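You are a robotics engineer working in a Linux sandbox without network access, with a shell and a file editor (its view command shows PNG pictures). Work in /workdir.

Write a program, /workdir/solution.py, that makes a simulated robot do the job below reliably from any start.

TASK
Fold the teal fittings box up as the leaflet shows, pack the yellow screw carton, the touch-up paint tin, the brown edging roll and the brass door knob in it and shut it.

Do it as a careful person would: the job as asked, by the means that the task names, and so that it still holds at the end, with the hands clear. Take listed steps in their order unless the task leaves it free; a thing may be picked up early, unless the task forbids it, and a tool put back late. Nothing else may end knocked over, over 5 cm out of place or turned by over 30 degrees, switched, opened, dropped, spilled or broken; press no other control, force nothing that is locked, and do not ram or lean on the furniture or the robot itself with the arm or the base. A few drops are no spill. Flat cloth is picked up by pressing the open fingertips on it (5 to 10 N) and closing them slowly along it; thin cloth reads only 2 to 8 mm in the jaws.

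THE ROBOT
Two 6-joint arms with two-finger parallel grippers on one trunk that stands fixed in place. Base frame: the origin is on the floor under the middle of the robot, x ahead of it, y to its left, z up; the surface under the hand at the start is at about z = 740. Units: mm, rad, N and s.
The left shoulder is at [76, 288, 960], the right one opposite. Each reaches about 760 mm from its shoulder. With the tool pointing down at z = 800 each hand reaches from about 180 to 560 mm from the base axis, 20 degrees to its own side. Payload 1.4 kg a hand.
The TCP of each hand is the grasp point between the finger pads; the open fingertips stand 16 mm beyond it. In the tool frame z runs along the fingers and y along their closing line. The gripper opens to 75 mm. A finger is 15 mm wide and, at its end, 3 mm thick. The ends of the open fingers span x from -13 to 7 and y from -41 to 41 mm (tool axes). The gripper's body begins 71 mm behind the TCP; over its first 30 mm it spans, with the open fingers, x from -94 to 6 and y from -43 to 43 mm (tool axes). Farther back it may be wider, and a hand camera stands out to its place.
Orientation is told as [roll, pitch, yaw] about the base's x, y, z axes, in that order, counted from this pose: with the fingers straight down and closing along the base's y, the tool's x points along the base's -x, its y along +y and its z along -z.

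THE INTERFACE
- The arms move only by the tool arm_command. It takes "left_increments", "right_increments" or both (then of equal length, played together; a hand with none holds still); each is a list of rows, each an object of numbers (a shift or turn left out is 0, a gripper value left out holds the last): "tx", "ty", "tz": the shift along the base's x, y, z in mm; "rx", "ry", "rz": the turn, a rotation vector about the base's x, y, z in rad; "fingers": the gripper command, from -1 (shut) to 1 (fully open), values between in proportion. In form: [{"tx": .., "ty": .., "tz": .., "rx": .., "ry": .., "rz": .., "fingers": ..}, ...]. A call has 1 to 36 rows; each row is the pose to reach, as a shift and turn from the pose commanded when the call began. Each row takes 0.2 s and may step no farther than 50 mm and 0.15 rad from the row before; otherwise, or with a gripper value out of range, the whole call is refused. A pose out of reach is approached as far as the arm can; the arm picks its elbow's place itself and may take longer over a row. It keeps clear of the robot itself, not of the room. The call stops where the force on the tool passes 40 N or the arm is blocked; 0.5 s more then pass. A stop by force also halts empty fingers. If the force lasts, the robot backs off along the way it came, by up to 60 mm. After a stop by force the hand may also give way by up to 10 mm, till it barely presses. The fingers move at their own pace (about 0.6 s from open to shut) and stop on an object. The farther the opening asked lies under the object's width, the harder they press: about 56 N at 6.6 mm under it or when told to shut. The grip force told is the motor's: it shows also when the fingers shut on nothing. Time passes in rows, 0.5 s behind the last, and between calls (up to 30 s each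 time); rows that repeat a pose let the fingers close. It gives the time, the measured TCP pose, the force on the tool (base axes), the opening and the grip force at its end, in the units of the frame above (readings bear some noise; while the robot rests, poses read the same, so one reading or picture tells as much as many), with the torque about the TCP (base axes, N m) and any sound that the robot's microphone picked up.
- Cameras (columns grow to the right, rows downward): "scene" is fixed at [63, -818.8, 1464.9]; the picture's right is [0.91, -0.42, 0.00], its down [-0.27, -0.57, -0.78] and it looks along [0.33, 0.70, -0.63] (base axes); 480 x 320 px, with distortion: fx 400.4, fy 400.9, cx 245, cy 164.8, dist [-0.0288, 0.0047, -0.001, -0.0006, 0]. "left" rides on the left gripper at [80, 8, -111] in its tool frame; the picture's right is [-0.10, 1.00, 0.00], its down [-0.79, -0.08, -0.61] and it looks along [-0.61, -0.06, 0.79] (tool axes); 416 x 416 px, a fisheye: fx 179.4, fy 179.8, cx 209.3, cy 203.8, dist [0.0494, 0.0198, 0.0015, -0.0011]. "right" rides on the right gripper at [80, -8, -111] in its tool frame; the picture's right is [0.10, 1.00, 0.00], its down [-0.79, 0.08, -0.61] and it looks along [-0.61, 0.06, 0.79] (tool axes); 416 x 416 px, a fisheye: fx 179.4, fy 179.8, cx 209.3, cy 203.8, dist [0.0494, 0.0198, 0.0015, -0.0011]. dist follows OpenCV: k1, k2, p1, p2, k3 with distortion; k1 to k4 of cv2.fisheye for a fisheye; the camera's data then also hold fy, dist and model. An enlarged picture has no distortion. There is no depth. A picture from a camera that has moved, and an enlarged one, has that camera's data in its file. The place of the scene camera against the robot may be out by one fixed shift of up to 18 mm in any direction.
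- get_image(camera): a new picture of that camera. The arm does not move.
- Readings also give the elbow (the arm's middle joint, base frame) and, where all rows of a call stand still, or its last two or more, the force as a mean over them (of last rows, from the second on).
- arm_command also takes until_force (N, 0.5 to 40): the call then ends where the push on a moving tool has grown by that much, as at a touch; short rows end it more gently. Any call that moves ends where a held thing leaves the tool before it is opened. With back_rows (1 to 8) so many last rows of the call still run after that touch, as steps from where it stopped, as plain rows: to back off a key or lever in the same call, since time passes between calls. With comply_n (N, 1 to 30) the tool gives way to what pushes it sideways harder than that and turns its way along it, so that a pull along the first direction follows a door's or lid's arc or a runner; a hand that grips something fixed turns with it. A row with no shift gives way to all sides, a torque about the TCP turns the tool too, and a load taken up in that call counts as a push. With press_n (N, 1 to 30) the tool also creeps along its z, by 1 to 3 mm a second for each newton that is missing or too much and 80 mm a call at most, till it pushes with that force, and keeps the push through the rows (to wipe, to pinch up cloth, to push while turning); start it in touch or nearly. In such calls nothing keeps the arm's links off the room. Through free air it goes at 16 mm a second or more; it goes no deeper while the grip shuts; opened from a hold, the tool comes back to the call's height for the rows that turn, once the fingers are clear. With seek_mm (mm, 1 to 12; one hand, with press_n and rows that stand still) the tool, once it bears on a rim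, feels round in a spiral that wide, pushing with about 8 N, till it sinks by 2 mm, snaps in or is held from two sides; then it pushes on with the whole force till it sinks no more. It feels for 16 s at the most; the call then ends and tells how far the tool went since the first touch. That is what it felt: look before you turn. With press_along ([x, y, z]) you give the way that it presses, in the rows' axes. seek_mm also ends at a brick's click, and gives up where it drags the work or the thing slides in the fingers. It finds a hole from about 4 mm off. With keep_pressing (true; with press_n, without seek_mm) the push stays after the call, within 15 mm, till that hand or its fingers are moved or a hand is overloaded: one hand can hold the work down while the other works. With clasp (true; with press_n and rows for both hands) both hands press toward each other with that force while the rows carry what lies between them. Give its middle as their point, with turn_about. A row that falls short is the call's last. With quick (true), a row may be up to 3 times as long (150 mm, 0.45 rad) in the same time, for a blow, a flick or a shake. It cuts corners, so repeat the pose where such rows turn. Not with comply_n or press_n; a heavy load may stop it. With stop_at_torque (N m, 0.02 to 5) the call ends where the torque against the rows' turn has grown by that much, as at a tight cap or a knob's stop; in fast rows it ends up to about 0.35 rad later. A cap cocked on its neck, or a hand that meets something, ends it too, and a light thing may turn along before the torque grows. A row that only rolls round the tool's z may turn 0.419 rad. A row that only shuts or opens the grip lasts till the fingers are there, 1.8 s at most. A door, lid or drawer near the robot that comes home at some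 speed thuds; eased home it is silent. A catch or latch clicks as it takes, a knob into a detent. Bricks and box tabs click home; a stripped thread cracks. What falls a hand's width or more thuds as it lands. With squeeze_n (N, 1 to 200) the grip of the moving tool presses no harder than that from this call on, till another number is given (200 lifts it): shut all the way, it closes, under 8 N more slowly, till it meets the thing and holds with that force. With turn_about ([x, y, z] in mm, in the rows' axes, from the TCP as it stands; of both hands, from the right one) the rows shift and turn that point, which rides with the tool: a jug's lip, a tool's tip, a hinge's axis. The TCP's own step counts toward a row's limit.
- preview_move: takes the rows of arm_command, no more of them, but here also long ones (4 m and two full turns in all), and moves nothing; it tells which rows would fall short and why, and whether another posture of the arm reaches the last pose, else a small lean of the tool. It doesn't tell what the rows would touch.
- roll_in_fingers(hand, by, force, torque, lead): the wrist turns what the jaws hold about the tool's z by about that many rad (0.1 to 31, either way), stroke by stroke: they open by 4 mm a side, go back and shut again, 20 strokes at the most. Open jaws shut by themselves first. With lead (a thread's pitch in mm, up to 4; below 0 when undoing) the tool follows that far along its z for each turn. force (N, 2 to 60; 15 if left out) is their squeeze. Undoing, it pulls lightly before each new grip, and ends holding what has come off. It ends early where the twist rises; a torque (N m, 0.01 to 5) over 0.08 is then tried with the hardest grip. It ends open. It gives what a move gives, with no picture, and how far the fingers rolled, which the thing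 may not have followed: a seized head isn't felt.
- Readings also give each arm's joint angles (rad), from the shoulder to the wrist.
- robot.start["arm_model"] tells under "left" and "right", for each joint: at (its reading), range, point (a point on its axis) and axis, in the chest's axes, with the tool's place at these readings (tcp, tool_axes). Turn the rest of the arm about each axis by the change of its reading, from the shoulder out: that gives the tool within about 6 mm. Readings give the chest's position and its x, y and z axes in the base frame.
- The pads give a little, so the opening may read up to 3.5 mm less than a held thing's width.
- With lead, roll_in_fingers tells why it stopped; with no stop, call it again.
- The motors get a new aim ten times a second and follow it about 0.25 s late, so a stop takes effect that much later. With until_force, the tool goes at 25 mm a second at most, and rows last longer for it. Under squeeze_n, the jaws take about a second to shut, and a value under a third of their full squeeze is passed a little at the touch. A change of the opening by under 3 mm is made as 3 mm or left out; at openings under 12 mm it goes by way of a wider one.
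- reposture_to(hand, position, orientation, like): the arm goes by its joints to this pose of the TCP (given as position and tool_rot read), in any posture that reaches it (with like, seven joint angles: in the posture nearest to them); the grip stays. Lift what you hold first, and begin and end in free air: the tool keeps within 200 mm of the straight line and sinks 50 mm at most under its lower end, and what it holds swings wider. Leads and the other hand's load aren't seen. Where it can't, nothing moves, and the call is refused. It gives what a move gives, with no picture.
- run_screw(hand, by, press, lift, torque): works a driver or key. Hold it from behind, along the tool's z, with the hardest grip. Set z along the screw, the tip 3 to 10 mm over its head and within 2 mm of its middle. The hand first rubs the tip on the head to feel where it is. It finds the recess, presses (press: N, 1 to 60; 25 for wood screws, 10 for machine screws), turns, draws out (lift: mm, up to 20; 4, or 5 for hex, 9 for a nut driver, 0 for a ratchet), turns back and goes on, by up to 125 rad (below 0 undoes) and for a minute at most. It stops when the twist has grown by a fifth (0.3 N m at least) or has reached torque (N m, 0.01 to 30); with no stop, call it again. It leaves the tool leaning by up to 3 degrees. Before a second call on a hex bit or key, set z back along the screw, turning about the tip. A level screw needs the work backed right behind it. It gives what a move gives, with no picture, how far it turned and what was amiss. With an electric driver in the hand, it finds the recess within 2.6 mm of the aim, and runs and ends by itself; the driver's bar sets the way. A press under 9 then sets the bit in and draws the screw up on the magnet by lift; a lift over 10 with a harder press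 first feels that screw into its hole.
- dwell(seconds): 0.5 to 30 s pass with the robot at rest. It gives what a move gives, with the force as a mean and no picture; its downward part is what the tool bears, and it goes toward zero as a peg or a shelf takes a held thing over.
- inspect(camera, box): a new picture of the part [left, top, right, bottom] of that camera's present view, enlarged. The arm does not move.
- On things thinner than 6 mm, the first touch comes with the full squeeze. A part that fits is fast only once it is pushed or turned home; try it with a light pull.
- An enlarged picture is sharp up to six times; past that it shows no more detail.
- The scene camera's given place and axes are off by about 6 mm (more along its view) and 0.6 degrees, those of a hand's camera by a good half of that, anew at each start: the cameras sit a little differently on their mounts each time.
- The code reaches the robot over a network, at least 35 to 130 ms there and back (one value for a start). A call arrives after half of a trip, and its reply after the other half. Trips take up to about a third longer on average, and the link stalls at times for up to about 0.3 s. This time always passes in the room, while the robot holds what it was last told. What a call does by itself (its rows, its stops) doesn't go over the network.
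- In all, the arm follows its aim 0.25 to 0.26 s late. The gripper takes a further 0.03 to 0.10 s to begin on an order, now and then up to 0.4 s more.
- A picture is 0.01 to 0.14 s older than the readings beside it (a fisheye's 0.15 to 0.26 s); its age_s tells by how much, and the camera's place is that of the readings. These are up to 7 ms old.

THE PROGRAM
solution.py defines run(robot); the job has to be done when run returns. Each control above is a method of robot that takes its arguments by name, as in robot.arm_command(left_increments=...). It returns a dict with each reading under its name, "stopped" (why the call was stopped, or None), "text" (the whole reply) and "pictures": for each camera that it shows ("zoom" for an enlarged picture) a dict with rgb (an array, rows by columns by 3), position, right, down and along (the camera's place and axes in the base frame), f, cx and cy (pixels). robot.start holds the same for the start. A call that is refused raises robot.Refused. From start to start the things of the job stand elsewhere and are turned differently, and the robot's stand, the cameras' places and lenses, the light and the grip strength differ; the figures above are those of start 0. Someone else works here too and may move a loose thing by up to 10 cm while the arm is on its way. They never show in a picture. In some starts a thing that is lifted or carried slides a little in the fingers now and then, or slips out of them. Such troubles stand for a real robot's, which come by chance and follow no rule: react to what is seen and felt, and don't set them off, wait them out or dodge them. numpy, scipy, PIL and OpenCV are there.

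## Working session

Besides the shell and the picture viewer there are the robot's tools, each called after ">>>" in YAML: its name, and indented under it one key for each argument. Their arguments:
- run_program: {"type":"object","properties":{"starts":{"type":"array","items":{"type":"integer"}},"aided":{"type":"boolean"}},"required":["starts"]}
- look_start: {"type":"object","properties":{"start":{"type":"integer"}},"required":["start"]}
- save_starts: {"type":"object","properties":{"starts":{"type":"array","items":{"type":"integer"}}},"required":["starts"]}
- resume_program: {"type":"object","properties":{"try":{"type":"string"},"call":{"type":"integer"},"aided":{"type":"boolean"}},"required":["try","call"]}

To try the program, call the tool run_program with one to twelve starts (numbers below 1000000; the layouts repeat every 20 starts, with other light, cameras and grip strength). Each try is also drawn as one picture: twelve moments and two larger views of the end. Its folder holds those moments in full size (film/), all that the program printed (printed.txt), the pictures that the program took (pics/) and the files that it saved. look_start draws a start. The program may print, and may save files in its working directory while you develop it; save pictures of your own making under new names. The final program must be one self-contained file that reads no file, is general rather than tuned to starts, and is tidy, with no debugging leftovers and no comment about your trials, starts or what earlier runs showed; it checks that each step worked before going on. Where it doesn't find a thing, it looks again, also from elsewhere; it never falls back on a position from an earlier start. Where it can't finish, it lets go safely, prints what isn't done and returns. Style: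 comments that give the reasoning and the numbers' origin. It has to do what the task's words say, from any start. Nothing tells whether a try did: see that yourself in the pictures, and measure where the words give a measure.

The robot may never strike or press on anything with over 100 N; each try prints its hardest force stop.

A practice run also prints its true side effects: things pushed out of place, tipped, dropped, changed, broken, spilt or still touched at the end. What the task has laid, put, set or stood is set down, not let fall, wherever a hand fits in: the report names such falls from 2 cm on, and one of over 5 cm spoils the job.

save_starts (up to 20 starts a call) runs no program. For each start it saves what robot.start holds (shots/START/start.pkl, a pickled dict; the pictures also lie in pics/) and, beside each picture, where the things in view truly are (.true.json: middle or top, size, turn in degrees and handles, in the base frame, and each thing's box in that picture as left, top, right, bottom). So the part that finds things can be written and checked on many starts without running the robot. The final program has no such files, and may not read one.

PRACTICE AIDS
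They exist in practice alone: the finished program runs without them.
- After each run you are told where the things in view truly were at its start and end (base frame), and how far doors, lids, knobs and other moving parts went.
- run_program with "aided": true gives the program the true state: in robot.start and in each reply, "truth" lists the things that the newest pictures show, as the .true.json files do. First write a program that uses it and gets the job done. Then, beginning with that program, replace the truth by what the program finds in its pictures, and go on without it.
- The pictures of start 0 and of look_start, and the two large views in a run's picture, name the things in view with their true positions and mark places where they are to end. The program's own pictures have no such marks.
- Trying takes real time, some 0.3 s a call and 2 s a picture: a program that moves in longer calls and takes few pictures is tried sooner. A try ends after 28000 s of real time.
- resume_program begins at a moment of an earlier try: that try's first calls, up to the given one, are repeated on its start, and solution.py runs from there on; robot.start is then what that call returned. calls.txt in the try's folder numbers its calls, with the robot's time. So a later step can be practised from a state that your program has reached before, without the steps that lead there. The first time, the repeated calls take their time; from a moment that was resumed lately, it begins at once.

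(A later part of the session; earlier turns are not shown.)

```bash
cd /workdir; cat src/p1_base.py src/p2_arm.py src/p3_box.py
```

```text
"""Fold a mailer box from its flat blank, pack four things in it and shut it.

The arms are soft and read their pose a few degrees wrong, so one Kalman filter
tracks the box, each of its creases and the errors of the arms and cameras from
the card's edges in the pictures.  Every move is written in the box's own frame;
a clearance test picks the hand and the lean for it, or has the box moved first.
Every step is looked at afterwards and done again if it did not take.

Units: mm, N, s and degrees (joints: rad).  Poses are 4 x 4 matrices; a hand's
pose is that of the point between its fingertips.
"""
import itertools
from collections import namedtuple
from functools import partial

import cv2
import numpy as np
from scipy.ndimage import distance_transform_edt, gaussian_filter1d, map_coordinates
from scipy.spatial.transform import Rotation

TABLE = 740.0
LEFT, RIGHT = 1, -1
SIDE_NAME = {LEFT: 'left', RIGHT: 'right'}


class Trouble(Exception):
    """A step went wrong; back off, look again and have another go, but not by the barred (side, pose)."""

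    def __init__(self, what, barred=()):
        super().__init__(what)
        self.barred = barred


class GiveUp(Exception):
    """A step keeps going wrong."""


# ---------------------------------------------------------------- geometry

def rot(axis, degrees):
    """Turn about x, y or z (axis 0, 1, 2); an array of angles gives a stack."""
    angle = np.radians(degrees)
    pose = np.zeros(np.shape(angle) + (4, 4)) + np.eye(4)
    i, j = (axis + 1) % 3, (axis + 2) % 3
    pose[..., i, i] = pose[..., j, j] = np.cos(angle)
    pose[..., j, i] = np.sin(angle)
    pose[..., i, j] = -np.sin(angle)
    return pose


def shift(x, y, z):
    offset = np.stack(np.broadcast_arrays(x, y, z), -1)
    pose = np.zeros(offset.shape[:-1] + (4, 4)) + np.eye(4)
    pose[..., :3, 3] = offset
    return pose


def make_pose(rotation, position):
    pose = shift(*position)
    pose[:3, :3] = rotation
    return pose


def apply(pose, points):
    """Points (n, 3) through a pose, or through each of a stack of poses."""
    return np.asarray(points, float) @ np.swapaxes(pose[..., :3, :3], -1, -2) + (
        pose[..., None, :3, 3] if np.ndim(points) > 1 else pose[..., :3, 3])


def norm(vectors):
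    return np.linalg.norm(vectors, axis=-1)


def unit(vectors):
    return vectors / (norm(vectors)[..., None] + 1e-9)


def difference(start, end):
    """Shift and rotation vector, both in the base's axes, from one pose to another."""
    return end[:3, 3] - start[:3, 3], Rotation.from_matrix(end[:3, :3] @ start[:3, :3].T).as_rotvec()


def blend(start, end, part):
    slide, turn = difference(start, end)
    return make_pose(Rotation.from_rotvec(turn * part).as_matrix() @ start[:3, :3], start[:3, 3] + slide * part)


def sweep(start, end, step):
    """Values, or rows of values, from start to end, whose sum changes by no more than a step."""
    return np.linspace(start, end, int(abs(np.sum(end - start)) / step) + 2)


def sind(degrees):
    return np.sin(np.radians(degrees))


def cosd(degrees):
    return np.cos(np.radians(degrees))


DOWN = rot(1, 180)
TIP = shift(0, 0, 16)                       # the fingertips, from the TCP
TCP = np.linalg.inv(TIP)


def pointing(heading=0, tilt=0, roll=0):
    """Fingers down, their sloped edge facing the heading and the camera behind.

    The tips lean toward the heading by tilt and to its left by roll."""
    return rot(2, heading) @ rot(0, roll) @ rot(1, -np.asarray(tilt)) @ DOWN


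# ---------------------------------------------------------------- the arms

# The arm's model (robot.start["arm_model"]) as links and axes, from the foot out.
LINKS = [shift(60, 0, 960), shift(20, 0, 0), shift(0, 0, 264) @ rot(1, -90),
         shift(245, 0, 60) @ rot(1, 90), shift(0, 0, -74), np.eye(4)]
FLANGE = shift(-44, 0, -166.3) @ DOWN @ TIP
AXES = [2, 1, 1, 1, 0, 2]
FOOT = 300
# The joints' ranges; the elbow is also kept from going straight and from folding onto itself.
JOINT_LOW = np.array([-2.58, -1.53, 0.45, -4.67, -1.53, -2.05])
JOINT_HIGH = np.array([2.58, 2.05, 2.88, -1.61, 1.53, 2.05])
# Measured on the arm: how far each joint trails its command through friction (rad),
# how stiff it is (N m / rad), and the rough masses (kg) that sag the links.
FRICTION = np.array([3.8, 16, 9.5, 11.5, 9.5, 8]) / 1000
STIFFNESS = np.array([80, 80, 80, 20, 10, 10])
MASSES = np.array([1.24, 0.85, 0.46, 0.35, 0.7])
NO_PUSH = (0, 0, 0)

# A way-point: the pose, the opening (None keeps it, 0 grips) and the force to exert.
Way = namedtuple('Way', 'pose gap push', defaults=(None, NO_PUSH))


def chain(side, joints):
    """Fingertip pose, and a point on and the direction of each joint's axis."""
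    pose, points, axes = shift(0, FOOT * side, 0), [], []
    for i, (link, axis) in enumerate(zip(LINKS, AXES)):
        pose = pose @ link @ rot(axis, np.degrees(joints[..., i]))
        points.append(pose[..., :3, 3])
        axes.append(pose[..., :3, axis])
    return pose @ FLANGE, np.stack(points, -2), np.stack(axes, -2)


def solve(side, pose):
    """Joint angles for fingertip poses, elbow up; out of reach the elbow passes its limit."""
    wrist = pose @ np.linalg.inv(FLANGE)
    x, y, z = np.moveaxis(wrist[..., :3, 3] - [60, FOOT * side, 960], -1, 0)
    swing = np.arctan2(y, x)
    local = rot(2, -np.degrees(swing)) @ wrist
    pitch = np.arctan2(local[..., 0, 2], local[..., 2, 2])
    roll = np.arcsin(np.clip(-local[..., 1, 2], -1, 1))
    spin = np.arctan2(local[..., 1, 0], local[..., 1, 1])
    x, z = np.hypot(x, y) - 20 + 74 * np.sin(pitch), z + 74 * np.cos(pitch)
    upper, fore, span = 264, np.hypot(245, 60), np.hypot(x, z)
    cosine = (upper ** 2 + span ** 2 - fore ** 2) / (2 * upper * span)
    shoulder = np.arctan2(x, z) - np.arccos(np.clip(cosine, -1, 1))
    elbow = np.arctan2(x - upper * np.sin(shoulder), z - upper * np.cos(shoulder)) - shoulder + np.arctan2(60, 245)
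    too_far = np.maximum(span - upper - fore, 0)
    return np.stack([swing, shoulder, elbow - too_far / 100, pitch - shoulder - elbow, roll, spin], -1)


def sag_torques(side, joints):
    """What the arm's own weight puts on each joint (N m)."""
    tip, points, axes = chain(side, joints)
    centres = np.array([points[1:3].mean(0), points[2:4].mean(0), points[3:5].mean(0), points[4],
                        apply(tip, [-44, 0, -116])])
    return np.array([np.cross(centres[max(j - 1, 0):] - points[j], [0, 0, -9.81]) @ axes[j] @ MASSES[max(j - 1, 0):]
                     for j in range(6)]) / 1000


def rows_between(start, end, step, turn):
    slide, twist = difference(start, end)
    return max(norm(slide) / step, np.degrees(norm(twist)) / turn)


class Arm:
    """One arm.  Its joints truly stand at their reading plus an error that Eyes estimates."""

    def __init__(self, side):
        self.side, self.name = side, SIDE_NAME[side]
        self.errors = np.zeros(21)          # see error_terms
        self.gap = 75.0
        self.push = np.zeros(3)
        self.sense = np.zeros(6)            # which way each joint last turned, -1 to 1
        self.bias = np.zeros(6)             # what settling has added to the commands
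        self.in_step = False                # whether the commanded pose is known exactly
        self.joints = self.wanted = self.command = self.width = None

    def read(self, reply):
        rotation = Rotation.from_euler('xyz', reply[self.name + '_tool_rot']).as_matrix()
        self.joints = solve(self.side, make_pose(rotation, reply[self.name + '_position']) @ DOWN @ TIP)
        self.width = reply[self.name + '_gripper_width']

    def restart(self):
        """After a stop both arms go on from about where they stand."""
        self.wanted, self.command = self.joints, chain(self.side, self.joints)[0]
        self.push, self.bias, self.in_step = np.zeros(3), np.zeros(6), False

    def error_terms(self, joints):
        """Joint errors per unit of: 6 offsets, 6 backlashes, 3 flexes and 6 leftovers at this pose."""
        return np.hstack([np.eye(6), np.diag(self.sense), np.diag(sag_torques(self.side, joints))[:, 2:5], np.eye(6)])

    def true_joints(self, joints):
        return joints + self.error_terms(joints) @ self.errors

    def tip(self):
        return chain(self.side, self.true_joints(self.joints))[0]

    def aim(self):
        return chain(self.side, self.true_joints(self.wanted))[0]

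    def lag(self):
        return self.tip()[:3, 3] - self.aim()[:3, 3]

    def steer(self, pose, push):
        """The pose to command so that the fingertips come to this one and exert this force."""
        true = solve(self.side, pose)
        if min((true - JOINT_LOW).min(), (JOINT_HIGH - true).min()) < -0.1:
            raise Trouble(f'the {self.name} hand cannot reach there')
        joints = true - self.error_terms(true) @ self.errors
        self.sense = np.clip(self.sense + (joints - self.wanted) / 0.0015, -1, 1)
        self.wanted = joints
        tip, points, axes = chain(self.side, joints)
        torque = np.cross(axes, tip[:3, 3] - points) @ push / 1000
        command = joints + FRICTION * self.sense + self.bias + torque / STIFFNESS
        return chain(self.side, np.clip(command, JOINT_LOW, JOINT_HIGH))[0]


class Motion:
    """Turns way-points into the robot's rows."""

    def __init__(self, robot):
        self.robot = robot
        self.arms = {side: Arm(side) for side in (LEFT, RIGHT)}
        self.clicks = 0
        self.note(robot.start)
        for arm in self.arms.values():
            arm.restart()
            arm.gap = arm.width

    def note(self, reply):
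        for arm in self.arms.values():
            arm.read(reply)
        self.clicks += reply['text'].count('click')

    def call(self, name, **arguments):
        try:
            reply = getattr(self.robot, name)(**arguments)
        except self.robot.Refused as refusal:
            raise Trouble(f'{name} was refused: {refusal}') from None
        if 'left_position' in reply:
            self.note(reply)
        return reply

    def get_in_step(self, arm):
        """Rows count from the commanded pose, which only reposture_to sets outright."""
        tcp = chain(arm.side, arm.wanted)[0] @ TCP @ DOWN
        self.call('reposture_to', hand=arm.name, position=tcp[:3, 3].tolist(),
                  orientation=Rotation.from_matrix(tcp[:3, :3]).as_euler('xyz').tolist())
        arm.command, arm.in_step = chain(arm.side, arm.wanted)[0], True

    def move(self, plan, step=25, turn=6, hold=0, squeeze=None):
        """Run the way-points of one or both arms, in rows of at most step mm, turn degrees and 4 N."""
        plan = {arm: [ways] if isinstance(ways, Way) else ways for arm, ways in plan.items()}
        last = {arm: arm.aim() for arm in plan}
        rows = []
        for i in range(max(map(len, plan.values()))):
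            goals = {arm: ways[min(i, len(ways) - 1)] for arm, ways in plan.items()}
            count = max(max(1, rows_between(last[arm], way.pose, step, turn), norm(way.push - arm.push) / 4)
                        for arm, way in goals.items())
            for left in range(int(np.ceil(count - 1e-6)), 0, -1):
                row = {}
                for arm, way in goals.items():
                    last[arm] = blend(last[arm], way.pose, 1 / left)
                    arm.push = arm.push + (way.push - arm.push) / left
                    if way.gap is not None:
                        gap = arm.gap or arm.width
                        arm.gap = way.gap and gap + (way.gap - gap) / left
                    row[arm] = arm.steer(last[arm], arm.push), None if way.gap is None else arm.gap
                rows.append(row)
        self.send(rows + rows[-1:] * hold, squeeze)

    def send(self, rows, squeeze=None):
        # Friction and force terms lengthen some rows; split those that near the robot's limits.
        queue, last = [], {arm: arm.command for arm in rows[0]}
        for row in rows:
            count = 1 + int(max(rows_between(last[arm] @ TCP, pose @ TCP, 49, 8.4) for arm, (pose, _) in row.items()))
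            queue += [{arm: (blend(last[arm], pose, (k + 1) / count), gap) for arm, (pose, gap) in row.items()}
                      for k in range(count)]
            last = {arm: pose for arm, (pose, _) in row.items()}
        for first in range(0, len(queue), 36):
            arguments = {} if squeeze is None else {'squeeze_n': squeeze}
            for arm in last:
                increments = arguments[arm.name + '_increments'] = []
                for row in queue[first:first + 36]:
                    pose, gap = row[arm]
                    values = np.concatenate(difference(arm.command @ TCP, pose @ TCP)).tolist()
                    increments.append(dict(zip(('tx', 'ty', 'tz', 'rx', 'ry', 'rz'), values)))
                    if gap is not None:
                        increments[-1]['fingers'] = float(np.clip(gap / 37.5 - 1, -1, 1))
                arm.command = pose
            reply = self.call('arm_command', **arguments)
            if reply['stopped'] or 'out of reach' in reply['text']:
                barred = [(arm.side, arm.aim()) for arm in last if f'{arm.name} hand out of reach' in reply['text']]
                for arm in self.arms.values():
                    arm.restart()
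                raise Trouble(reply['stopped'] or 'a pose was out of reach', barred)

    def settle(self, arm, within=2.2):
        """Creep up on the aim by what the readings say is missing."""
        for _ in range(2):
            if norm(arm.lag()) < within:
                return
            missing = arm.wanted - arm.joints
            missing[abs(missing) < 0.001] = 0
            sense = np.where(missing, np.sign(missing), arm.sense)
            command = solve(arm.side, arm.command) + 0.8 * (missing + FRICTION * (sense - arm.sense))
            arm.sense, arm.bias = sense, np.clip(command - arm.wanted - FRICTION * sense, -0.02, 0.02)
            self.send([{arm: (chain(arm.side, command)[0], None)}])


# ---------------------------------------------------------------- the box

CARD = 3.0
WALL_TOP = 51.1                             # height of the folded walls

# The flat blank as measured: u runs from the middle of the base toward the lid, v to the left.
# A panel hangs on its parent by a crease through a point, and points away from it in a direction.
Panel = namedtuple('Panel', 'parent hinge length outline')


def make_panel(parent, crease, direction, length, outline):
    hinge = shift(*crease, CARD / 2) @ rot(2, direction - 90)   # x along the crease, y outward
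    return Panel(parent, hinge, length, np.array(outline, float))


def both_halves(half):
    return half + [(u, -v) for u, v in reversed(half)]


PANELS = {
    'base': make_panel(None, (0, 0), 0, 0, both_halves([(-76.5, 96.5), (76.5, 96.5)])),
    'front wall': make_panel('base', (-76.5, 0), 180, 48.1, both_halves([(-124.6, 98), (-76.5, 98)])),
    'wall top': make_panel('front wall', (-124.6, 0), 180, 6.6, both_halves([(-131.2, 95), (-124.6, 95)])),
    'inner wall': make_panel('wall top', (-131.2, 0), 180, 47.5, both_halves(
        [(-178.7, 37), (-181.3, 38), (-181.3, 70), (-178.7, 71), (-178.7, 91.2), (-131.2, 93.5)])),
    'back wall': make_panel('base', (76.5, 0), 0, 48.1, both_halves([(76.5, 98), (124.6, 98)])),
    'lid': make_panel('back wall', (124.6, 0), 0, 143.4, both_halves([(124.6, 92), (268, 92)])),
    'flap': make_panel('lid', (268, 0), 0, 38, both_halves([(268, 88), (306, 76)])),
}
for _side, _name in SIDE_NAME.items():
    for _part, _parent, _crease, _direction, _length, _outline in (
            ('side', 'base', (0, 96.5), 90, 48, [(-73.2, 96.5), (-73.2, 144.6), (73.2, 144.6), (73.2, 96.5)]),
            ('front ear', _name + ' side', (-73.2, 122), 180, 60,
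             [(-73.2, 99.5), (-133.9, 99.5), (-133.9, 133), (-116, 142.8), (-73.2, 142.8)]),
            ('back ear', _name + ' side', (73.2, 122), 0, 54,
             [(73.2, 99.5), (127.2, 100), (127.2, 132.5), (108, 142.8), (73.2, 142.8)]),
            ('wing', 'lid', (205, 92), 90, 40,
             [(130, 92), (132.3, 99.5), (140.4, 111.5), (155.3, 123.4), (173, 131.7), (244, 132.3), (259.5, 92)])):
        PANELS[f'{_name} {_part}'] = make_panel(_parent, (_crease[0], _crease[1] * _side), _direction * _side,
                                                _length, np.array(_outline) * [1, _side])
PARTS = list(PANELS)
CREASES = PARTS[1:]
SIDE_NEXT_TO = {LEFT: 'left side', RIGHT: 'right side'}
SIDES = list(SIDE_NEXT_TO.values())
EARS = {side: [f'{name} front ear', f'{name} back ear'] for side, name in SIDE_NAME.items()}
FRONT = ['front wall', 'wall top', 'inner wall']
LID_FLAPS = ['left wing', 'right wing', 'flap']
BACK = ['back wall', 'lid']
FLAT = dict.fromkeys(CREASES, 0)
LOCKED = {**dict.fromkeys(SIDES + [EARS[LEFT][0], EARS[RIGHT][0]], 89.5), **dict(zip(FRONT, (89.5, 85, 94.5)))}


def lineage(part):
    """The part and the panels that it hangs on, down to the base."""
    return [part] + lineage(PANELS[part].parent) if part else []


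def moved_by(creases):
    return [part for part in PARTS if set(creases) & set(lineage(part))]


def sample_blank():
    """A map of the panels at 1 mm, and points along their edges: place, outward normal, panel, cut or crease."""
    labels = np.full((320, 520), -1, np.int16)
    for i, panel in enumerate(PANELS.values()):
        cv2.fillPoly(labels, [np.round((panel.outline + MAP_ORIGIN) * 8).astype(np.int32)], i, shift=3)
    places, normals, owners, cut = [], [], [], []
    for i, (part, panel) in enumerate(PANELS.items()):
        hinges = [p.hinge for name, p in PANELS.items() if p.parent and part in (name, p.parent)]
        for a, b in zip(panel.outline, np.roll(panel.outline, -1, 0)):
            length = norm(b - a)
            normal = unit(b - a) @ [[0, 1], [-1, 0]]
            if cv2.pointPolygonTest(panel.outline.astype(np.float32), ((a + b) / 2 + normal / 2).tolist(), False) > 0:
                normal = -normal
            folded = any(abs((np.array([a, b]) - h[:2, 3]) @ h[:2, 1]).max() < 0.1 for h in hinges)
            for along in sweep(3, length - 3, 8) if length > 9 else ():
                places.append([*(a + (b - a) * along / length), CARD / 2])
                normals.append([*normal, 0])
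                owners.append(i)
                cut.append(not folded)
    return labels, np.array(places), np.array(normals), np.array(owners), np.array(cut)


MAP_ORIGIN = np.array([200, 160])
LABELS, EDGE_PLACE, EDGE_NORMAL, EDGE_OWNER, EDGE_CUT = sample_blank()
# CARRIES[i, j]: crease j moves panel i.
CARRIES = np.array([[crease in lineage(part) for crease in CREASES] for part in PARTS])


def panel_frame(part, angles):
    """Takes a panel's points on the flat blank to their place in the box's frame."""
    panel = PANELS[part]
    if not panel.parent:
        return np.eye(4)
    return panel_frame(panel.parent, angles) @ panel.hinge @ rot(0, angles[part]) @ np.linalg.inv(panel.hinge)


def crease_frame(part, angles):
    """On the part's crease: x along it, y where the part would lie flat, z its parent's inner face."""
    return panel_frame(PANELS[part].parent, angles) @ PANELS[part].hinge


def table_pose(x, y, yaw):
    return shift(x, y, TABLE) @ rot(2, yaw)


class Shape:
    """The box at one place (x, y, yaw) with its creases at given angles."""

    def __init__(self, place, angles):
        self.place, self.angles = np.array(place), dict(angles)
        self.pose = table_pose(*place)
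        self.frames = np.array([self.pose @ panel_frame(part, self.angles) for part in PARTS])

    def edges(self):
        frames = self.frames[EDGE_OWNER]
        return np.einsum('nij,nj->ni', frames[:, :3, :3], EDGE_PLACE) + frames[:, :3, 3]

    def points(self, without=()):
        """Points all over the card, for clearance tests."""
        rows, columns = np.nonzero(LABELS[::16, ::16] >= 0)
        owners = LABELS[rows * 16, columns * 16]
        flat = np.c_[np.c_[columns, rows] * 16 - MAP_ORIGIN, np.full(len(rows), CARD / 2), np.ones(len(rows))]
        points = np.vstack([np.einsum('nij,nj->ni', self.frames[owners], flat)[:, :3], self.edges()])
        return points[~np.isin(np.r_[owners, EDGE_OWNER], [PARTS.index(part) for part in without])]

    def depth(self, eye, rays, parts=PARTS):
        """How many of its own lengths each ray runs before it meets the card (inf if never)."""
        nearest = np.full(len(rays), np.inf)
        for i in map(PARTS.index, parts):
            frame = self.frames[i]
            start, way = (eye - frame[:3, 3]) @ frame[:3, :3], rays @ frame[:3, :3]
            run = (CARD / 2 - start[2]) / np.where(abs(way[:, 2]) > 1e-9, way[:, 2], 1e-9)
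            column, row = (np.clip(start[k] + run * way[:, k] + MAP_ORIGIN[k] + 0.5, 0, LABELS.shape[1 - k] - 1)
                           .astype(int) for k in (0, 1))
            nearest = np.where((run > 0) & (LABELS[row, column] == i), np.minimum(nearest, run), nearest)
        return nearest
```

```bash
cd /workdir; cat src/p6_worker.py src/p7_moves.py
```

```text
# ---------------------------------------------------------------- choosing a way

# One way to make a move: the hand, its key poses in the frame of the box or a thing, its opening, its
# clearance from the card, a handicap in mm of clearance, and what the move needs to know to go this way.
Option = namedtuple('Option', 'side poses gap free cost choice')
BOTH = (LEFT, RIGHT)
ON_TABLE = table_pose(0, 0, 0)


def options(sides, poses, gap, card, cost, choice):
    """The same poses for each of these hands; the fingers may touch the card, the rest of the hand not."""
    poses = np.array(poses)
    free = gap_between(apply(poses, hand_centres(gap)[FINGER_BALLS:]), HAND[FINGER_BALLS:, 3], card, 0).min()
    return [Option(side, poses, gap, min(AMPLE, 2 * free + 8), cost, choice) for side in sides]


def card_points(angles, without=()):
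    """The card in the box's own frame."""
    return Shape((0, 0, 0), angles).points(without) - [0, 0, TABLE]


def mirrored(side, x, y, z, heading, tilt, roll):
    """A pose given for the left hand, for either hand."""
    return shift(x, y * side, z) @ pointing(heading * side, tilt, roll * side)


def backed(pose, distance):
    return pose @ shift(0, 0, -distance)


def raised(pose, height):
    return shift(0, 0, height) @ pose


# ---------------------------------------------------------------- getting about and looking

# Out of the other arm's way, with the camera turned to the box.
REST = (310, 430, 860, 15, 0, -42)
# First the table from high up, then the blank from low down, in poses as varied as those of the work.
HIGH_VIEWS = [(340, 230, 930, -20, 0, 0), (440, 150, 900, -70, 0, 0), (490, 260, 900, 0, 30, 0),
              (420, 260, 900, 85, 0, 0), (400, 420, 900, 10, 0, 0)]
LOW_VIEWS = [(420, 110, 820, 0, 20, -40), (490, 60, 830, -25, 35, 0), (430, 60, 820, 0, 25, 35),
             (380, 40, 820, -30, 0, 0), (420, 80, 820, 55, -15, 0), (340, 120, 820, -110, 0, 0)]
WIDE_REACHES = (50, 30, 18, 10, 5, 3)       # for the pictures of an arm whose errors aren't known yet


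class Worker:
    """Moves about and looks, whatever the job."""

    def __init__(self, robot):
        self.motion = Motion(robot)
        self.arms = self.motion.arms
        self.eyes = Eyes(self.arms)
        self.room = Room(self.arms)
        self.gains = {camera: white_balance(picture) for camera, picture in robot.start['pictures'].items()}
        self.scene = View(robot.start['pictures']['scene'], self.gains['scene'])
        self.loose = NONE_LOOSE             # the creases that were worked on since the last look

    @property
    def box(self):
        return self.eyes.box

    def other(self, arm):
        return self.arms[-arm.side]

    def way(self, pose, gap=None, push=NO_PUSH):
        """A way-point given in the box's frame."""
        return Way(self.box.pose @ pose, gap, self.box.pose[:3, :3] @ push)

    def ways(self, poses):
        return [self.way(pose) for pose in poses]

    def move(self, arm, ways, **pace):
        self.motion.move({arm: ways}, **pace)

    def rate(self, option, places, things=()):
        """The option's tightest margin, less its handicap, with its frame at each of these places."""
        poses = table_pose(*np.transpose(places))[:, None] @ option.poses
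        return np.minimum(self.room.clearance(option.side, poses, option.gap, things).min(1), option.free) - option.cost

    def choose(self, choices, place=None, beside=None, things=None):
        """The best option here, and its rating; beside is the pose or poses that the other hand has meanwhile."""
        place = self.box.place if place is None else place
        ratings = []
        for option in choices:
            rating = self.rate(option, [place], self.room.things if things is None else things)[0]
            if beside is not None:
                centres, radii, _ = balls(-option.side, np.reshape(beside, (-1, 4, 4)), 10)
                apart = gap_between(*balls(option.side, table_pose(*place) @ option.poses, option.gap)[:2],
                                    centres.reshape(-1, 3), np.tile(radii, len(centres)))
                rating = min(rating, apart.min() - option.cost)
            ratings.append(rating)
        return choices[np.argmax(ratings)], max(ratings)

    def card(self):
        """Points on the card, wherever its loose creases may be."""
        fixed, _, shapes = self.eyes.guesses(self.loose, 12)
        return np.vstack([self.box.points()[::2]] + [shape.points(fixed)[::5] for shape in shapes])

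    def route(self, arm, goal):
        """Up, across by the joints and down again, as low as the box, the room and the other arm allow."""
        start, other = arm.aim(), self.other(arm)
        others = balls(other.side, other.aim(), other.width)[:2]
        card, home = self.card(), np.array([330, 330 * arm.side])
        best = -np.inf, None
        for back, height in itertools.product((0, 50, 120), (815, 850, 890, 940, 1000)):
            ends = [make_pose(pose[:3, :3], [*(pose[:2, 3] + back * unit(home - pose[:2, 3])), max(pose[2, 3], height)])
                    for pose in (start, goal)]
            first, last = solve(arm.side, np.array(ends))
            across = chain(arm.side, np.linspace(first, last, int(abs(last - first).max() / 0.15) + 2))[0]
            poses = np.array([blend(start, ends[0], 0.6), *across, blend(goal, ends[1], 0.6)])
            centres, radii, _ = balls(arm.side, poses, max(arm.gap, 40))
            # Near its two ends a path may be as close to the card as they are.
            leeway = np.maximum(0, 45 - np.minimum(*[norm(poses[:, :3, 3] - end[:3, 3]) for end in (start, goal)]))
            score = min(AMPLE, self.room.clearance(arm.side, poses, arm.gap, self.room.things).min(),
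                        gap_between(centres, radii, *others).min() - 15,
                        (gap_between(centres, radii, card, 0) + leeway).min()) - height / 60 - back / 30
            if score > best[0]:
                best = score, across
        across = best[1]
        rows = np.cumsum([0] + [rows_between(*pair, 41, 7.3) for pair in zip(across, across[1:])])
        stations = np.interp(sweep(0, rows[-1], 1), rows, np.arange(len(rows)))
        return [blend(across[int(at)], across[int(np.ceil(at))], at % 1) for at in stations] + [goal]

    def travel(self, arm, goal, gap=None):
        arm.bias = np.zeros(6)
        self.move(arm, [Way(pose, gap) for pose in self.route(arm, goal)], step=43, turn=7.7, hold=1,
                  squeeze=None if gap is None else 200)
        if not arm.in_step:
            self.motion.get_in_step(arm)

    def rest(self, arm):
        pose = mirrored(arm.side, *REST)
        if norm(arm.aim()[:3, 3] - pose[:3, 3]) > 20:
            self.travel(arm, pose, 75)

    def picture(self, arm):
        return View(self.motion.call('get_image', camera=arm.name)['pictures'][arm.name], self.gains[arm.name], arm)

    def scene_picture(self):
        """The scene camera's view of the box, enlarged."""
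        self.scene.correct(self.eyes.state)
        pixels = self.scene.project(self.box.points())
        low, high = np.clip([pixels.min(0) - 25, pixels.max(0) + 25], 0, self.scene.rgb.shape[1::-1]).astype(int)
        reply = self.motion.call('inspect', camera='scene', box=[*low.tolist(), *high.tolist()])
        return View(reply['pictures']['zoom'], self.gains['scene'])

    def tour(self, arm, poses):
        """Pictures from those of these poses that are clear of the room."""
        for numbers in poses:
            pose = mirrored(arm.side, *numbers)
            if self.room.clearance(arm.side, pose, 75) > 0:
                self.travel(arm, pose, 75)
                yield self.picture(arm)
        self.rest(arm)

    def survey(self):
        """Find the blank, learn the errors of the arms and cameras from it, and map the table."""
        for arm in self.arms.values():
            self.motion.get_in_step(arm)
        self.rest(self.arms[RIGHT])
        high = [view for arm in self.arms.values() for view in self.tour(arm, HIGH_VIEWS)]
        self.eyes.aim(high)
        self.eyes.expect_place(self.eyes.search(high, np.arange(-180, 180, 6)), 35)
        for view in high:
            self.eyes.admit([view])
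            self.eyes.fit([view], WIDE_REACHES)
        self.eyes.admit(high)
        self.room.chart(high, self.box)
        for arm in self.arms.values():
            views = [view for view in high if view.side == arm.side]
            for view in self.tour(arm, LOW_VIEWS):
                views.append(view)
                self.eyes.admit([view])
                self.eyes.fit([view])
            self.eyes.fit_mount(views)
        scene = [self.scene_picture()]
        self.eyes.admit(scene + high)
        self.eyes.fit(scene, WIDE_REACHES)
        self.look()
        self.room.charted = True
        return high

    def look(self, slack=8):
        """See where the box and its loose creases are, from where the hands stand."""
        views = [self.picture(arm) for arm in self.arms.values()] + [self.scene_picture()]
        if not self.eyes.track(views, slack, self.loose):
            raise Trouble('the box does not look as expected')
        self.loose = NONE_LOOSE

    def glance(self, arm):
        """A picture from where the hand is corrects the moves that follow; in doubt the other cameras are asked too."""
        views = [self.picture(arm)]
        if not (self.eyes.track(views, 3) or self.eyes.track(views + [self.picture(self.other(arm)), self.scene_picture()], 3)):
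            raise Trouble('the box has moved')

    def hover(self, arm, pose, gap):
        self.travel(arm, self.box.pose @ pose, gap)
        self.glance(arm)

    def view_pose(self, arm, target):
        """A clear pose with the camera 25 cm from a point, looking at it aslant."""
        heading = np.degrees(np.arctan2(target[1] - FOOT * arm.side, target[0] - 60))
        card, choices = self.card() - [0, 0, TABLE], []
        for turn, tilt, distance in itertools.product((0, -30, 30), (25, 40, 10), (130, 180, 230)):
            pose = shift(*target - [0, 0, TABLE]) @ pointing(heading + turn, tilt) @ shift(-80, 0, -distance)
            choices += options([arm.side], [pose, backed(pose, -70)], 75, card, len(choices) / 4, pose)
        return ON_TABLE @ self.choose(choices, (0, 0, 0), self.other(arm).aim())[0].choice

    def find_box(self):
        """Look from both sides, and search the whole table if the box is not about where it was."""
        views = [self.scene_picture()]
        for arm in self.arms.values():
            views.append(self.picture(arm))
            self.travel(arm, self.view_pose(arm, apply(self.box.pose, [50, 0, 20])), 75)
            views.append(self.picture(arm))
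            self.rest(arm)
        for _ in range(4):
            if self.eyes.track(views, 10, self.loose):
                self.loose = NONE_LOOSE
                return
            self.eyes.expect_place(self.eyes.search(views, np.arange(-60, 61, 5), self.loose), 10)
        raise Trouble('the box is not to be found')


# ---------------------------------------------------------------- the moves, in the box's frame

# A crease keeps about 0.64 (fold - 12) degrees of a fold that is held for 10 s, so square takes a fold of 146.
OVERFOLD, HOLD_SECONDS, SQUARE = 146, 10, 86
WING_SECONDS = 25                           # a wing under 83 degrees would land on the side; the longer hold adds 3
DONE_FROM = 79                              # the next panels push a crease the rest of the way
FLIPS = (1, -1)


def across_crease(flip, tilt):
    """Fingers down and closing across a crease; flip says which way along it they face."""
    return pointing(90 - 90 * flip, tilt)


def face_grip(part, angles, angle, radius, flip, tilt, along=0):
    """The fingers on both faces of a panel folded by an angle, coming from its free edge, leaning by tilt."""
    return (crease_frame(part, angles) @ rot(0, angle) @ shift(along, radius, 0) @ rot(0, -90)
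            @ across_crease(flip, tilt))


# A flat panel can't be gripped.  One finger presses on its neighbour, the other stands on the table
# beyond its edge; squeezing and rolling about the first lifts that edge.

def prise_pose(part, flip, tilt, roll, gap):
    inner_finger = shift(0, PANELS[part].length - 68, CARD / 2 + 4 * sind(tilt))
    return PANELS[part].hinge @ inner_finger @ rot(0, roll) @ shift(0, gap / 2, 0) @ across_crease(flip, tilt)


def prise_options(part, angles):
    card, choices = card_points(angles), []
    for flip, tilt in itertools.product(FLIPS, (0, 8, 15, 22)):
        poses = [prise_pose(part, flip, tilt, roll, 75) for roll in (0, 24)]
        choices += options(BOTH, poses + [raised(poses[0], 50)], 75, card, abs(tilt - 13) / 3, (flip, tilt))
    return choices


# Lower than 50 degrees the hand would lie on the table, so a low panel is taken at that slope, by a
# finger slid under its edge as deep as the table allows, and is then folded only far enough for a deep grip.
LOWEST_GRIP, PRISE_BELOW, SHALLOW_BELOW, GRIP_GAP = 50, 13, 35, 26


def fold_plan(part, angle, flip, tilt, along):
    """The grip's radius, the poses of the way in, and the angles to grip at, fold to and let go at."""
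    length, slope = PANELS[part].length, max(angle, LOWEST_GRIP)
    depth = min(22, (length * sind(angle) - 4.5) / sind(slope) - 5 * sind(tilt))
    shallow = angle < SHALLOW_BELOW
    edge = shift(along, length * cosd(angle), length * sind(angle))
    entry = edge @ rot(0, slope) @ shift(0, -depth, shallow * (GRIP_GAP / 2 - 3)) @ rot(0, -90) @ across_crease(flip, tilt)
    if shallow:
        offsets = [(0, 14, 30), (0, 14, 0), (0, 0, 0)]
    else:
        offsets = np.outer([depth + 25, depth + 8, 0], [0, cosd(slope), sind(slope)])
    way_in = PANELS[part].hinge @ shift(*np.transpose(offsets)) @ entry
    return length - depth, way_in, (slope, 95, 55) if shallow else (slope, OVERFOLD, 88)


def fold_options(part, angles):
    card, choices = card_points(angles, moved_by([part])), []
    for flip, tilt, along in itertools.product(FLIPS, (0, 15, 25, 32, 38, 44), (0, -16, 16)):
        radius, way_in, (start, top, _) = fold_plan(part, angles[part], flip, tilt, along)
        poses = [way_in[0], *face_grip(part, FLAT, sweep(start, top, 25), radius, flip, tilt, along)]
        # A shallow grip holds less card the more it leans.
        cost = tilt / 6 + max(tilt - 38, 0) if angles[part] < SHALLOW_BELOW else tilt / 25
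        choices += options(BOTH, poses, GRIP_GAP, card, cost + abs(along) / 8, (flip, tilt, along))
    return choices


def panel_options(part, angles):
    return (prise_options if angles[part] < PRISE_BELOW else fold_options)(part, angles)


def handle(part, angles, flip, tilt):
    """A raised side is the box's handle.  It stays as the grip leaves it, and has to lean out for the wing to pass."""
    angle = 87 if angles[part] > 70 else max(angles[part], LOWEST_GRIP)
    off_the_lid = -40 * PANELS[part].hinge[0, 0] * (angles['back wall'] > 60)
    return face_grip(part, FLAT, angle, 25.5, flip, tilt, off_the_lid)


def handle_options(parts, angles, sides=BOTH):
    choices = []
    for part, flip, tilt in itertools.product(parts, FLIPS, (-15, 0, 15, 30)):
        grip = handle(part, angles, flip, tilt)
        choices += options(sides, [grip, backed(grip, 45)], 40, card_points(angles, moved_by([part])),
                           abs(tilt - 10) / 8, (part, grip))
    return choices


def ear_grip(part, angles, angle, flip, tilt):
    """An ear is gripped from above, 38 mm out, so that the hand turns about an upright axis."""
    return face_grip(part, angles, angle, 38, flip, tilt)


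def ear_options(part, angles, side):
    card, choices = card_points(angles, [part]), []
    upward = np.sign(crease_frame(part, angles)[2, 0])
    # Where the wrist can't turn all the way, the grip starts ahead by a lead and pulls the ear into line.
    for flip, lean, lead in itertools.product(FLIPS, (-20, -10, 0, 10, 20), (0, 15, 30)):
        tilt, start = lean - 90 * flip * upward, max(angles[part], lead)
        poses = ear_grip(part, angles, np.linspace(start, OVERFOLD, 4), flip, tilt)
        choices += options([side], [backed(poses[0], 45), *poses], 30, card, (abs(lean) + lead) / 10, (flip, tilt, start))
    return choices


# The front wall, its top and the inner wall curl up together.  The tray is tipped to lift their free edge for a grip.
TIPPED = shift(76.5, 0, 1) @ rot(1, 9) @ shift(-76.5, 0, 0)


# Their angles when gripped, when held in the fold and when let go.
CURL_START, CURL_TOP, CURL_END = np.array([(17, 11, 23), (60, 11, 25), (31, 2, 10)])
CURL_GAP = 40


def front_angles(numbers):
    return dict(zip(FRONT, np.transpose(numbers)))


def curl_grip(numbers, flip, tilt):
    angles = front_angles(numbers)
    return face_grip('inner wall', angles, angles['inner wall'], 26, flip, tilt, along=-20)


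def curl_entry(angles, flip, tilt):
    """From afar, with the fingers on either side of the lifted edge, and with the lower finger touching it."""
    edge = apply(TIPPED @ panel_frame('inner wall', angles), [-178.7, -20, CARD / 2])
    pose = make_pose(curl_grip(CURL_START, flip, tilt)[:3, :3], edge)
    slope = CURL_START.sum()
    inward, upward = np.array([cosd(slope), 0, -sind(slope)]), np.array([sind(slope), 0, cosd(slope)])
    return [shift(*depth * inward + rise * upward) @ pose for depth, rise in ((-25, 4), (22, 4), (22, CURL_GAP / 2 - 2))]


def curl_options(angles):
    card, choices = card_points(angles, FRONT), []
    for flip, tilt in itertools.product(FLIPS, (0, 10, 20, 30)):
        poses = [*curl_entry(angles, flip, tilt), *curl_grip([CURL_START, CURL_TOP], flip, tilt),
                 backed(curl_grip(CURL_END, flip, tilt), 30)]
        choices += options([RIGHT], poses, CURL_GAP, card, tilt / 5, (flip, tilt))
    return choices


# How the three creases share a growing turn when the inner wall is pushed from outside.
ROLL = np.array([(60, 12, 21), (86, 19, 30), (90, 26, 43), (90, 30, 55)])
ROLLING_V, ROLLING_TILT = -66, 20
OVERLAP = 14                                # the finger does not slide on card, so it keeps the leverage that it starts with
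PINCH_HEIGHT = 24
BASE_PRESS = shift(35, 25, CARD) @ pointing(-30, 8, -24)
WALL_PRESS = shift(-71, 68, 54) @ pointing(-10, -2, -14)     # the tips' long side lies across the wall


def rolling_way(numbers):
    """One finger pushes the inner wall up and over, first by its edge, then by its face; the other comes to lie outside."""
    wall, total = panel_frame('inner wall', front_angles(numbers)), sum(numbers)
    edge, to_crease, inward = apply(wall, [-178.7, ROLLING_V, CARD / 2]), wall[:3, 0], wall[:3, 2]
    hand = pointing(90, ROLLING_TILT, -np.interp(total, [60, 170], [20, 0]))
    along_fingers, toward_lid = hand[:3, 2], -hand[:3, 1]
    finger = edge + (OVERLAP * along_fingers - 4 * toward_lid if total < 80 else OVERLAP * to_crease - 3.5 * inward)
    gap = min(np.interp(total, [150, 175], [0, 50]), max(finger[0] + 76.5 + 13, 0))
    return shift(*finger - toward_lid * gap / 2) @ hand, gap, inward * np.interp(total, [16, 130, 170], [0.8, 2.5, 5])


def rolling_ways(angles):
    if angles['wall top'] + angles['inner wall'] > 85:
        return [hooking_way(angle) for angle in sweep(angles['front wall'], 90, 8)]
    start = np.minimum([angles[part] for part in FRONT], ROLL[-2])
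    stations = np.vstack([start, np.maximum(ROLL, start)])
    return [rolling_way(numbers) for a, b in zip(stations, stations[1:])
            for numbers in np.linspace(a, b, int((b - a).sum() / 8) + 1, endpoint=False)] + [rolling_way(ROLL[-1])]


def hooking_way(angle):
    """Once the inner wall is bent right over, the outer finger swings the front wall up by its top corner."""
    hand = pointing(90, ROLLING_TILT, -np.interp(angle, [65, 90], [30, 8]))
    corner = apply(panel_frame('front wall', {'front wall': angle}), [-124.6, ROLLING_V, 0])
    return shift(*corner + 10 * hand[:3, 2] - 20 * hand[:3, 1]) @ hand, 40, 3.5 * np.array([sind(angle), 0, cosd(angle)])


def straddle(height, gap):
    """The fingers on either side of both walls; the outer one stays off the front wall till they close."""
    outer = np.interp(gap, [24, 37, 47], [-1.5, -8, -12])
    return shift(-76.5 + outer + gap / 2, ROLLING_V, height) @ pointing(90, ROLLING_TILT)


def straddling_gap(height):
    """Any wider, the inner wall would swing back up; any narrower, the fingers would stick on the walls."""
    return np.interp(height, [24, 44], [37, 47])


def back_angles(total):
    return {'back wall': np.minimum(total, 90), 'lid': np.maximum(total - 90, 0)}


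BACK_LIFT = 75


def back_grip(angles, total, flip, tilt):
    """The left wing is the handle for the lid and the back wall."""
    return face_grip('left wing', {**angles, **back_angles(total)}, angles['left wing'], 20, flip, tilt)


def back_options(angles):
    card, choices = card_points(angles, moved_by(BACK)), []
    for flip, tilt in itertools.product(FLIPS, (-30, -20, -10, 0, 10, 20, 30)):
        poses = back_grip(angles, np.linspace(0, BACK_LIFT, 4), flip, tilt)
        choices += options([LEFT], [backed(poses[0], 45), *poses], 30, card, abs(tilt) / 10, (flip, tilt))
    return choices


GRIP_HEIGHT = 9                             # of the fingertips over a thing's underside
PACKING_TILT = 20
Grip = namedtuple('Grip', 'pose width')


def pick_options(thing, card, packing):
    """In the thing's own frame.  For packing there is one lean, and the carton is taken across its width."""
    walls = card[card[:, 2] > GRIP_HEIGHT]
    if len(thing.near.half) == 1:
        ways = [(heading, thing.width) for heading in range(0, 360, 20)]
    else:
        ways = [(heading, 2 * thing.near.half[heading % 180 == 0]) for heading in range(0, 360, 180 if packing else 90)]
    choices = []
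    for (heading, width), tilt in itertools.product(ways, [PACKING_TILT] if packing else (20, 10, 30, 0, 38, -12, -24)):
        pose = shift(0, 0, GRIP_HEIGHT) @ pointing(heading, tilt)
        gap = min(width + 24, 75)
        cramped = 8 - norm(apply(pose, hand_centres(gap)[:FINGER_BALLS])[:, None] - walls).min(initial=8)
        choices += options(BOTH, [pose, raised(pose, 65)], gap, card,
                           abs(tilt - 15) / 5 + (width - thing.width) / 2 + 5 * cramped, Grip(pose, width))
    return choices


def slot_options(thing, angles, side):
    """The left pair is gripped along the box and the right pair across it: there the fingers have room."""
    card, choices = card_points(angles), []
    for heading in (-90, 90) if thing.slot[1] > 0 else (0, 180):
        grip = shift(*thing.slot, CARD + 0.5 + GRIP_HEIGHT) @ pointing(heading, PACKING_TILT)
        choices += options([side], [grip, raised(grip, 62)], thing.width + 9, card, 0, grip)
    return choices


PUSH_V, FLAP_V = 40, -50
BENT_FROM = 28                              # a lid with more set than this gives way sooner than the back wall
TUCKED_FROM = 168                           # the turn of the lid at which the flap's edge is below the wall's top


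def lid_push(total, start):
    """Shut fingers push the lid up by its far edge and then down by its face; the back wall takes most of the turn first.

    A lid that has been bent before is pushed next to its crease, till the wall stands."""
    turned = total - sum(map(start.get, BACK))
    wall = min(88 + 2 * np.clip((total - 140) / 15, 0, 1), start['back wall'] + 0.85 * turned)
    lid = panel_frame('lid', {'back wall': wall, 'lid': total - wall})
    if start['lid'] > BENT_FROM:
        hand = pointing(-90, 15, -np.clip(130 - total, 8, 45))
        wall_stands = min(total - turned + (88 - start['back wall']) / 0.85, 144)
        place = np.interp(total, [wall_stands, 150], [145, 215])
    else:
        hand = pointing(-90, np.interp(total, [15, 95], [38, 15]), -np.interp(total, [15, 95, 170], [35, 5, 8]))
        if total <= 90:
            return shift(*apply(lid, [269, PUSH_V, 0]) + 20 * hand[:3, 2] + 4.5 * hand[:3, 1]) @ hand
        place = np.interp(total, [90, 150], [248, 215])
    return shift(*apply(lid, [place, PUSH_V, 0]) + 3 * sind(total) * hand[:3, 1]) @ hand


def flap_push(u, z):
    return shift(u, FLAP_V, z) @ pointing(90, 0, -35)


# Bending the lid takes more force than the table's friction holds.
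BACKSTOP = shift(0, 40, 0) @ flap_push(-81, 35)


def one_option(side, poses, gap=0):
    return [Option(side, np.array(poses), gap, AMPLE, 0, None)]


# Where the box (x, y, yaw) leaves the arms most room on a clear table, for each part of the work.
SIDES_PLACE, FRONT_PLACE, LID_PLACE, CLOSING_PLACE = (380, 0, 0), (430, 30, 38), (290, -120, 45), (385, -10, 45)
EARS_PLACE = {LEFT: (415, 0, 13), RIGHT: (415, 0, -13)}
PLACE_STEPS = np.array(list(itertools.product(np.arange(-30, 91, 15), np.arange(-90, 121, 30), np.arange(-30, 31, 7.5))))


def locking_needs():
    rolling = [rolling_way(numbers)[0] for numbers in (CURL_END, *ROLL[1::2])] + [straddle(PINCH_HEIGHT, 10)]
    return [one_option(RIGHT, rolling, 30), one_option(LEFT, [BASE_PRESS, WALL_PRESS, raised(WALL_PRESS, 40)])]


def shutting_needs(angles):
    start = angles['back wall'] + angles['lid']
    return [one_option(LEFT, [lid_push(total, angles) for total in np.linspace(start, 180, 6)]),
            one_option(RIGHT, [BACKSTOP, flap_push(-95, 76), flap_push(-60, 62)])]
```

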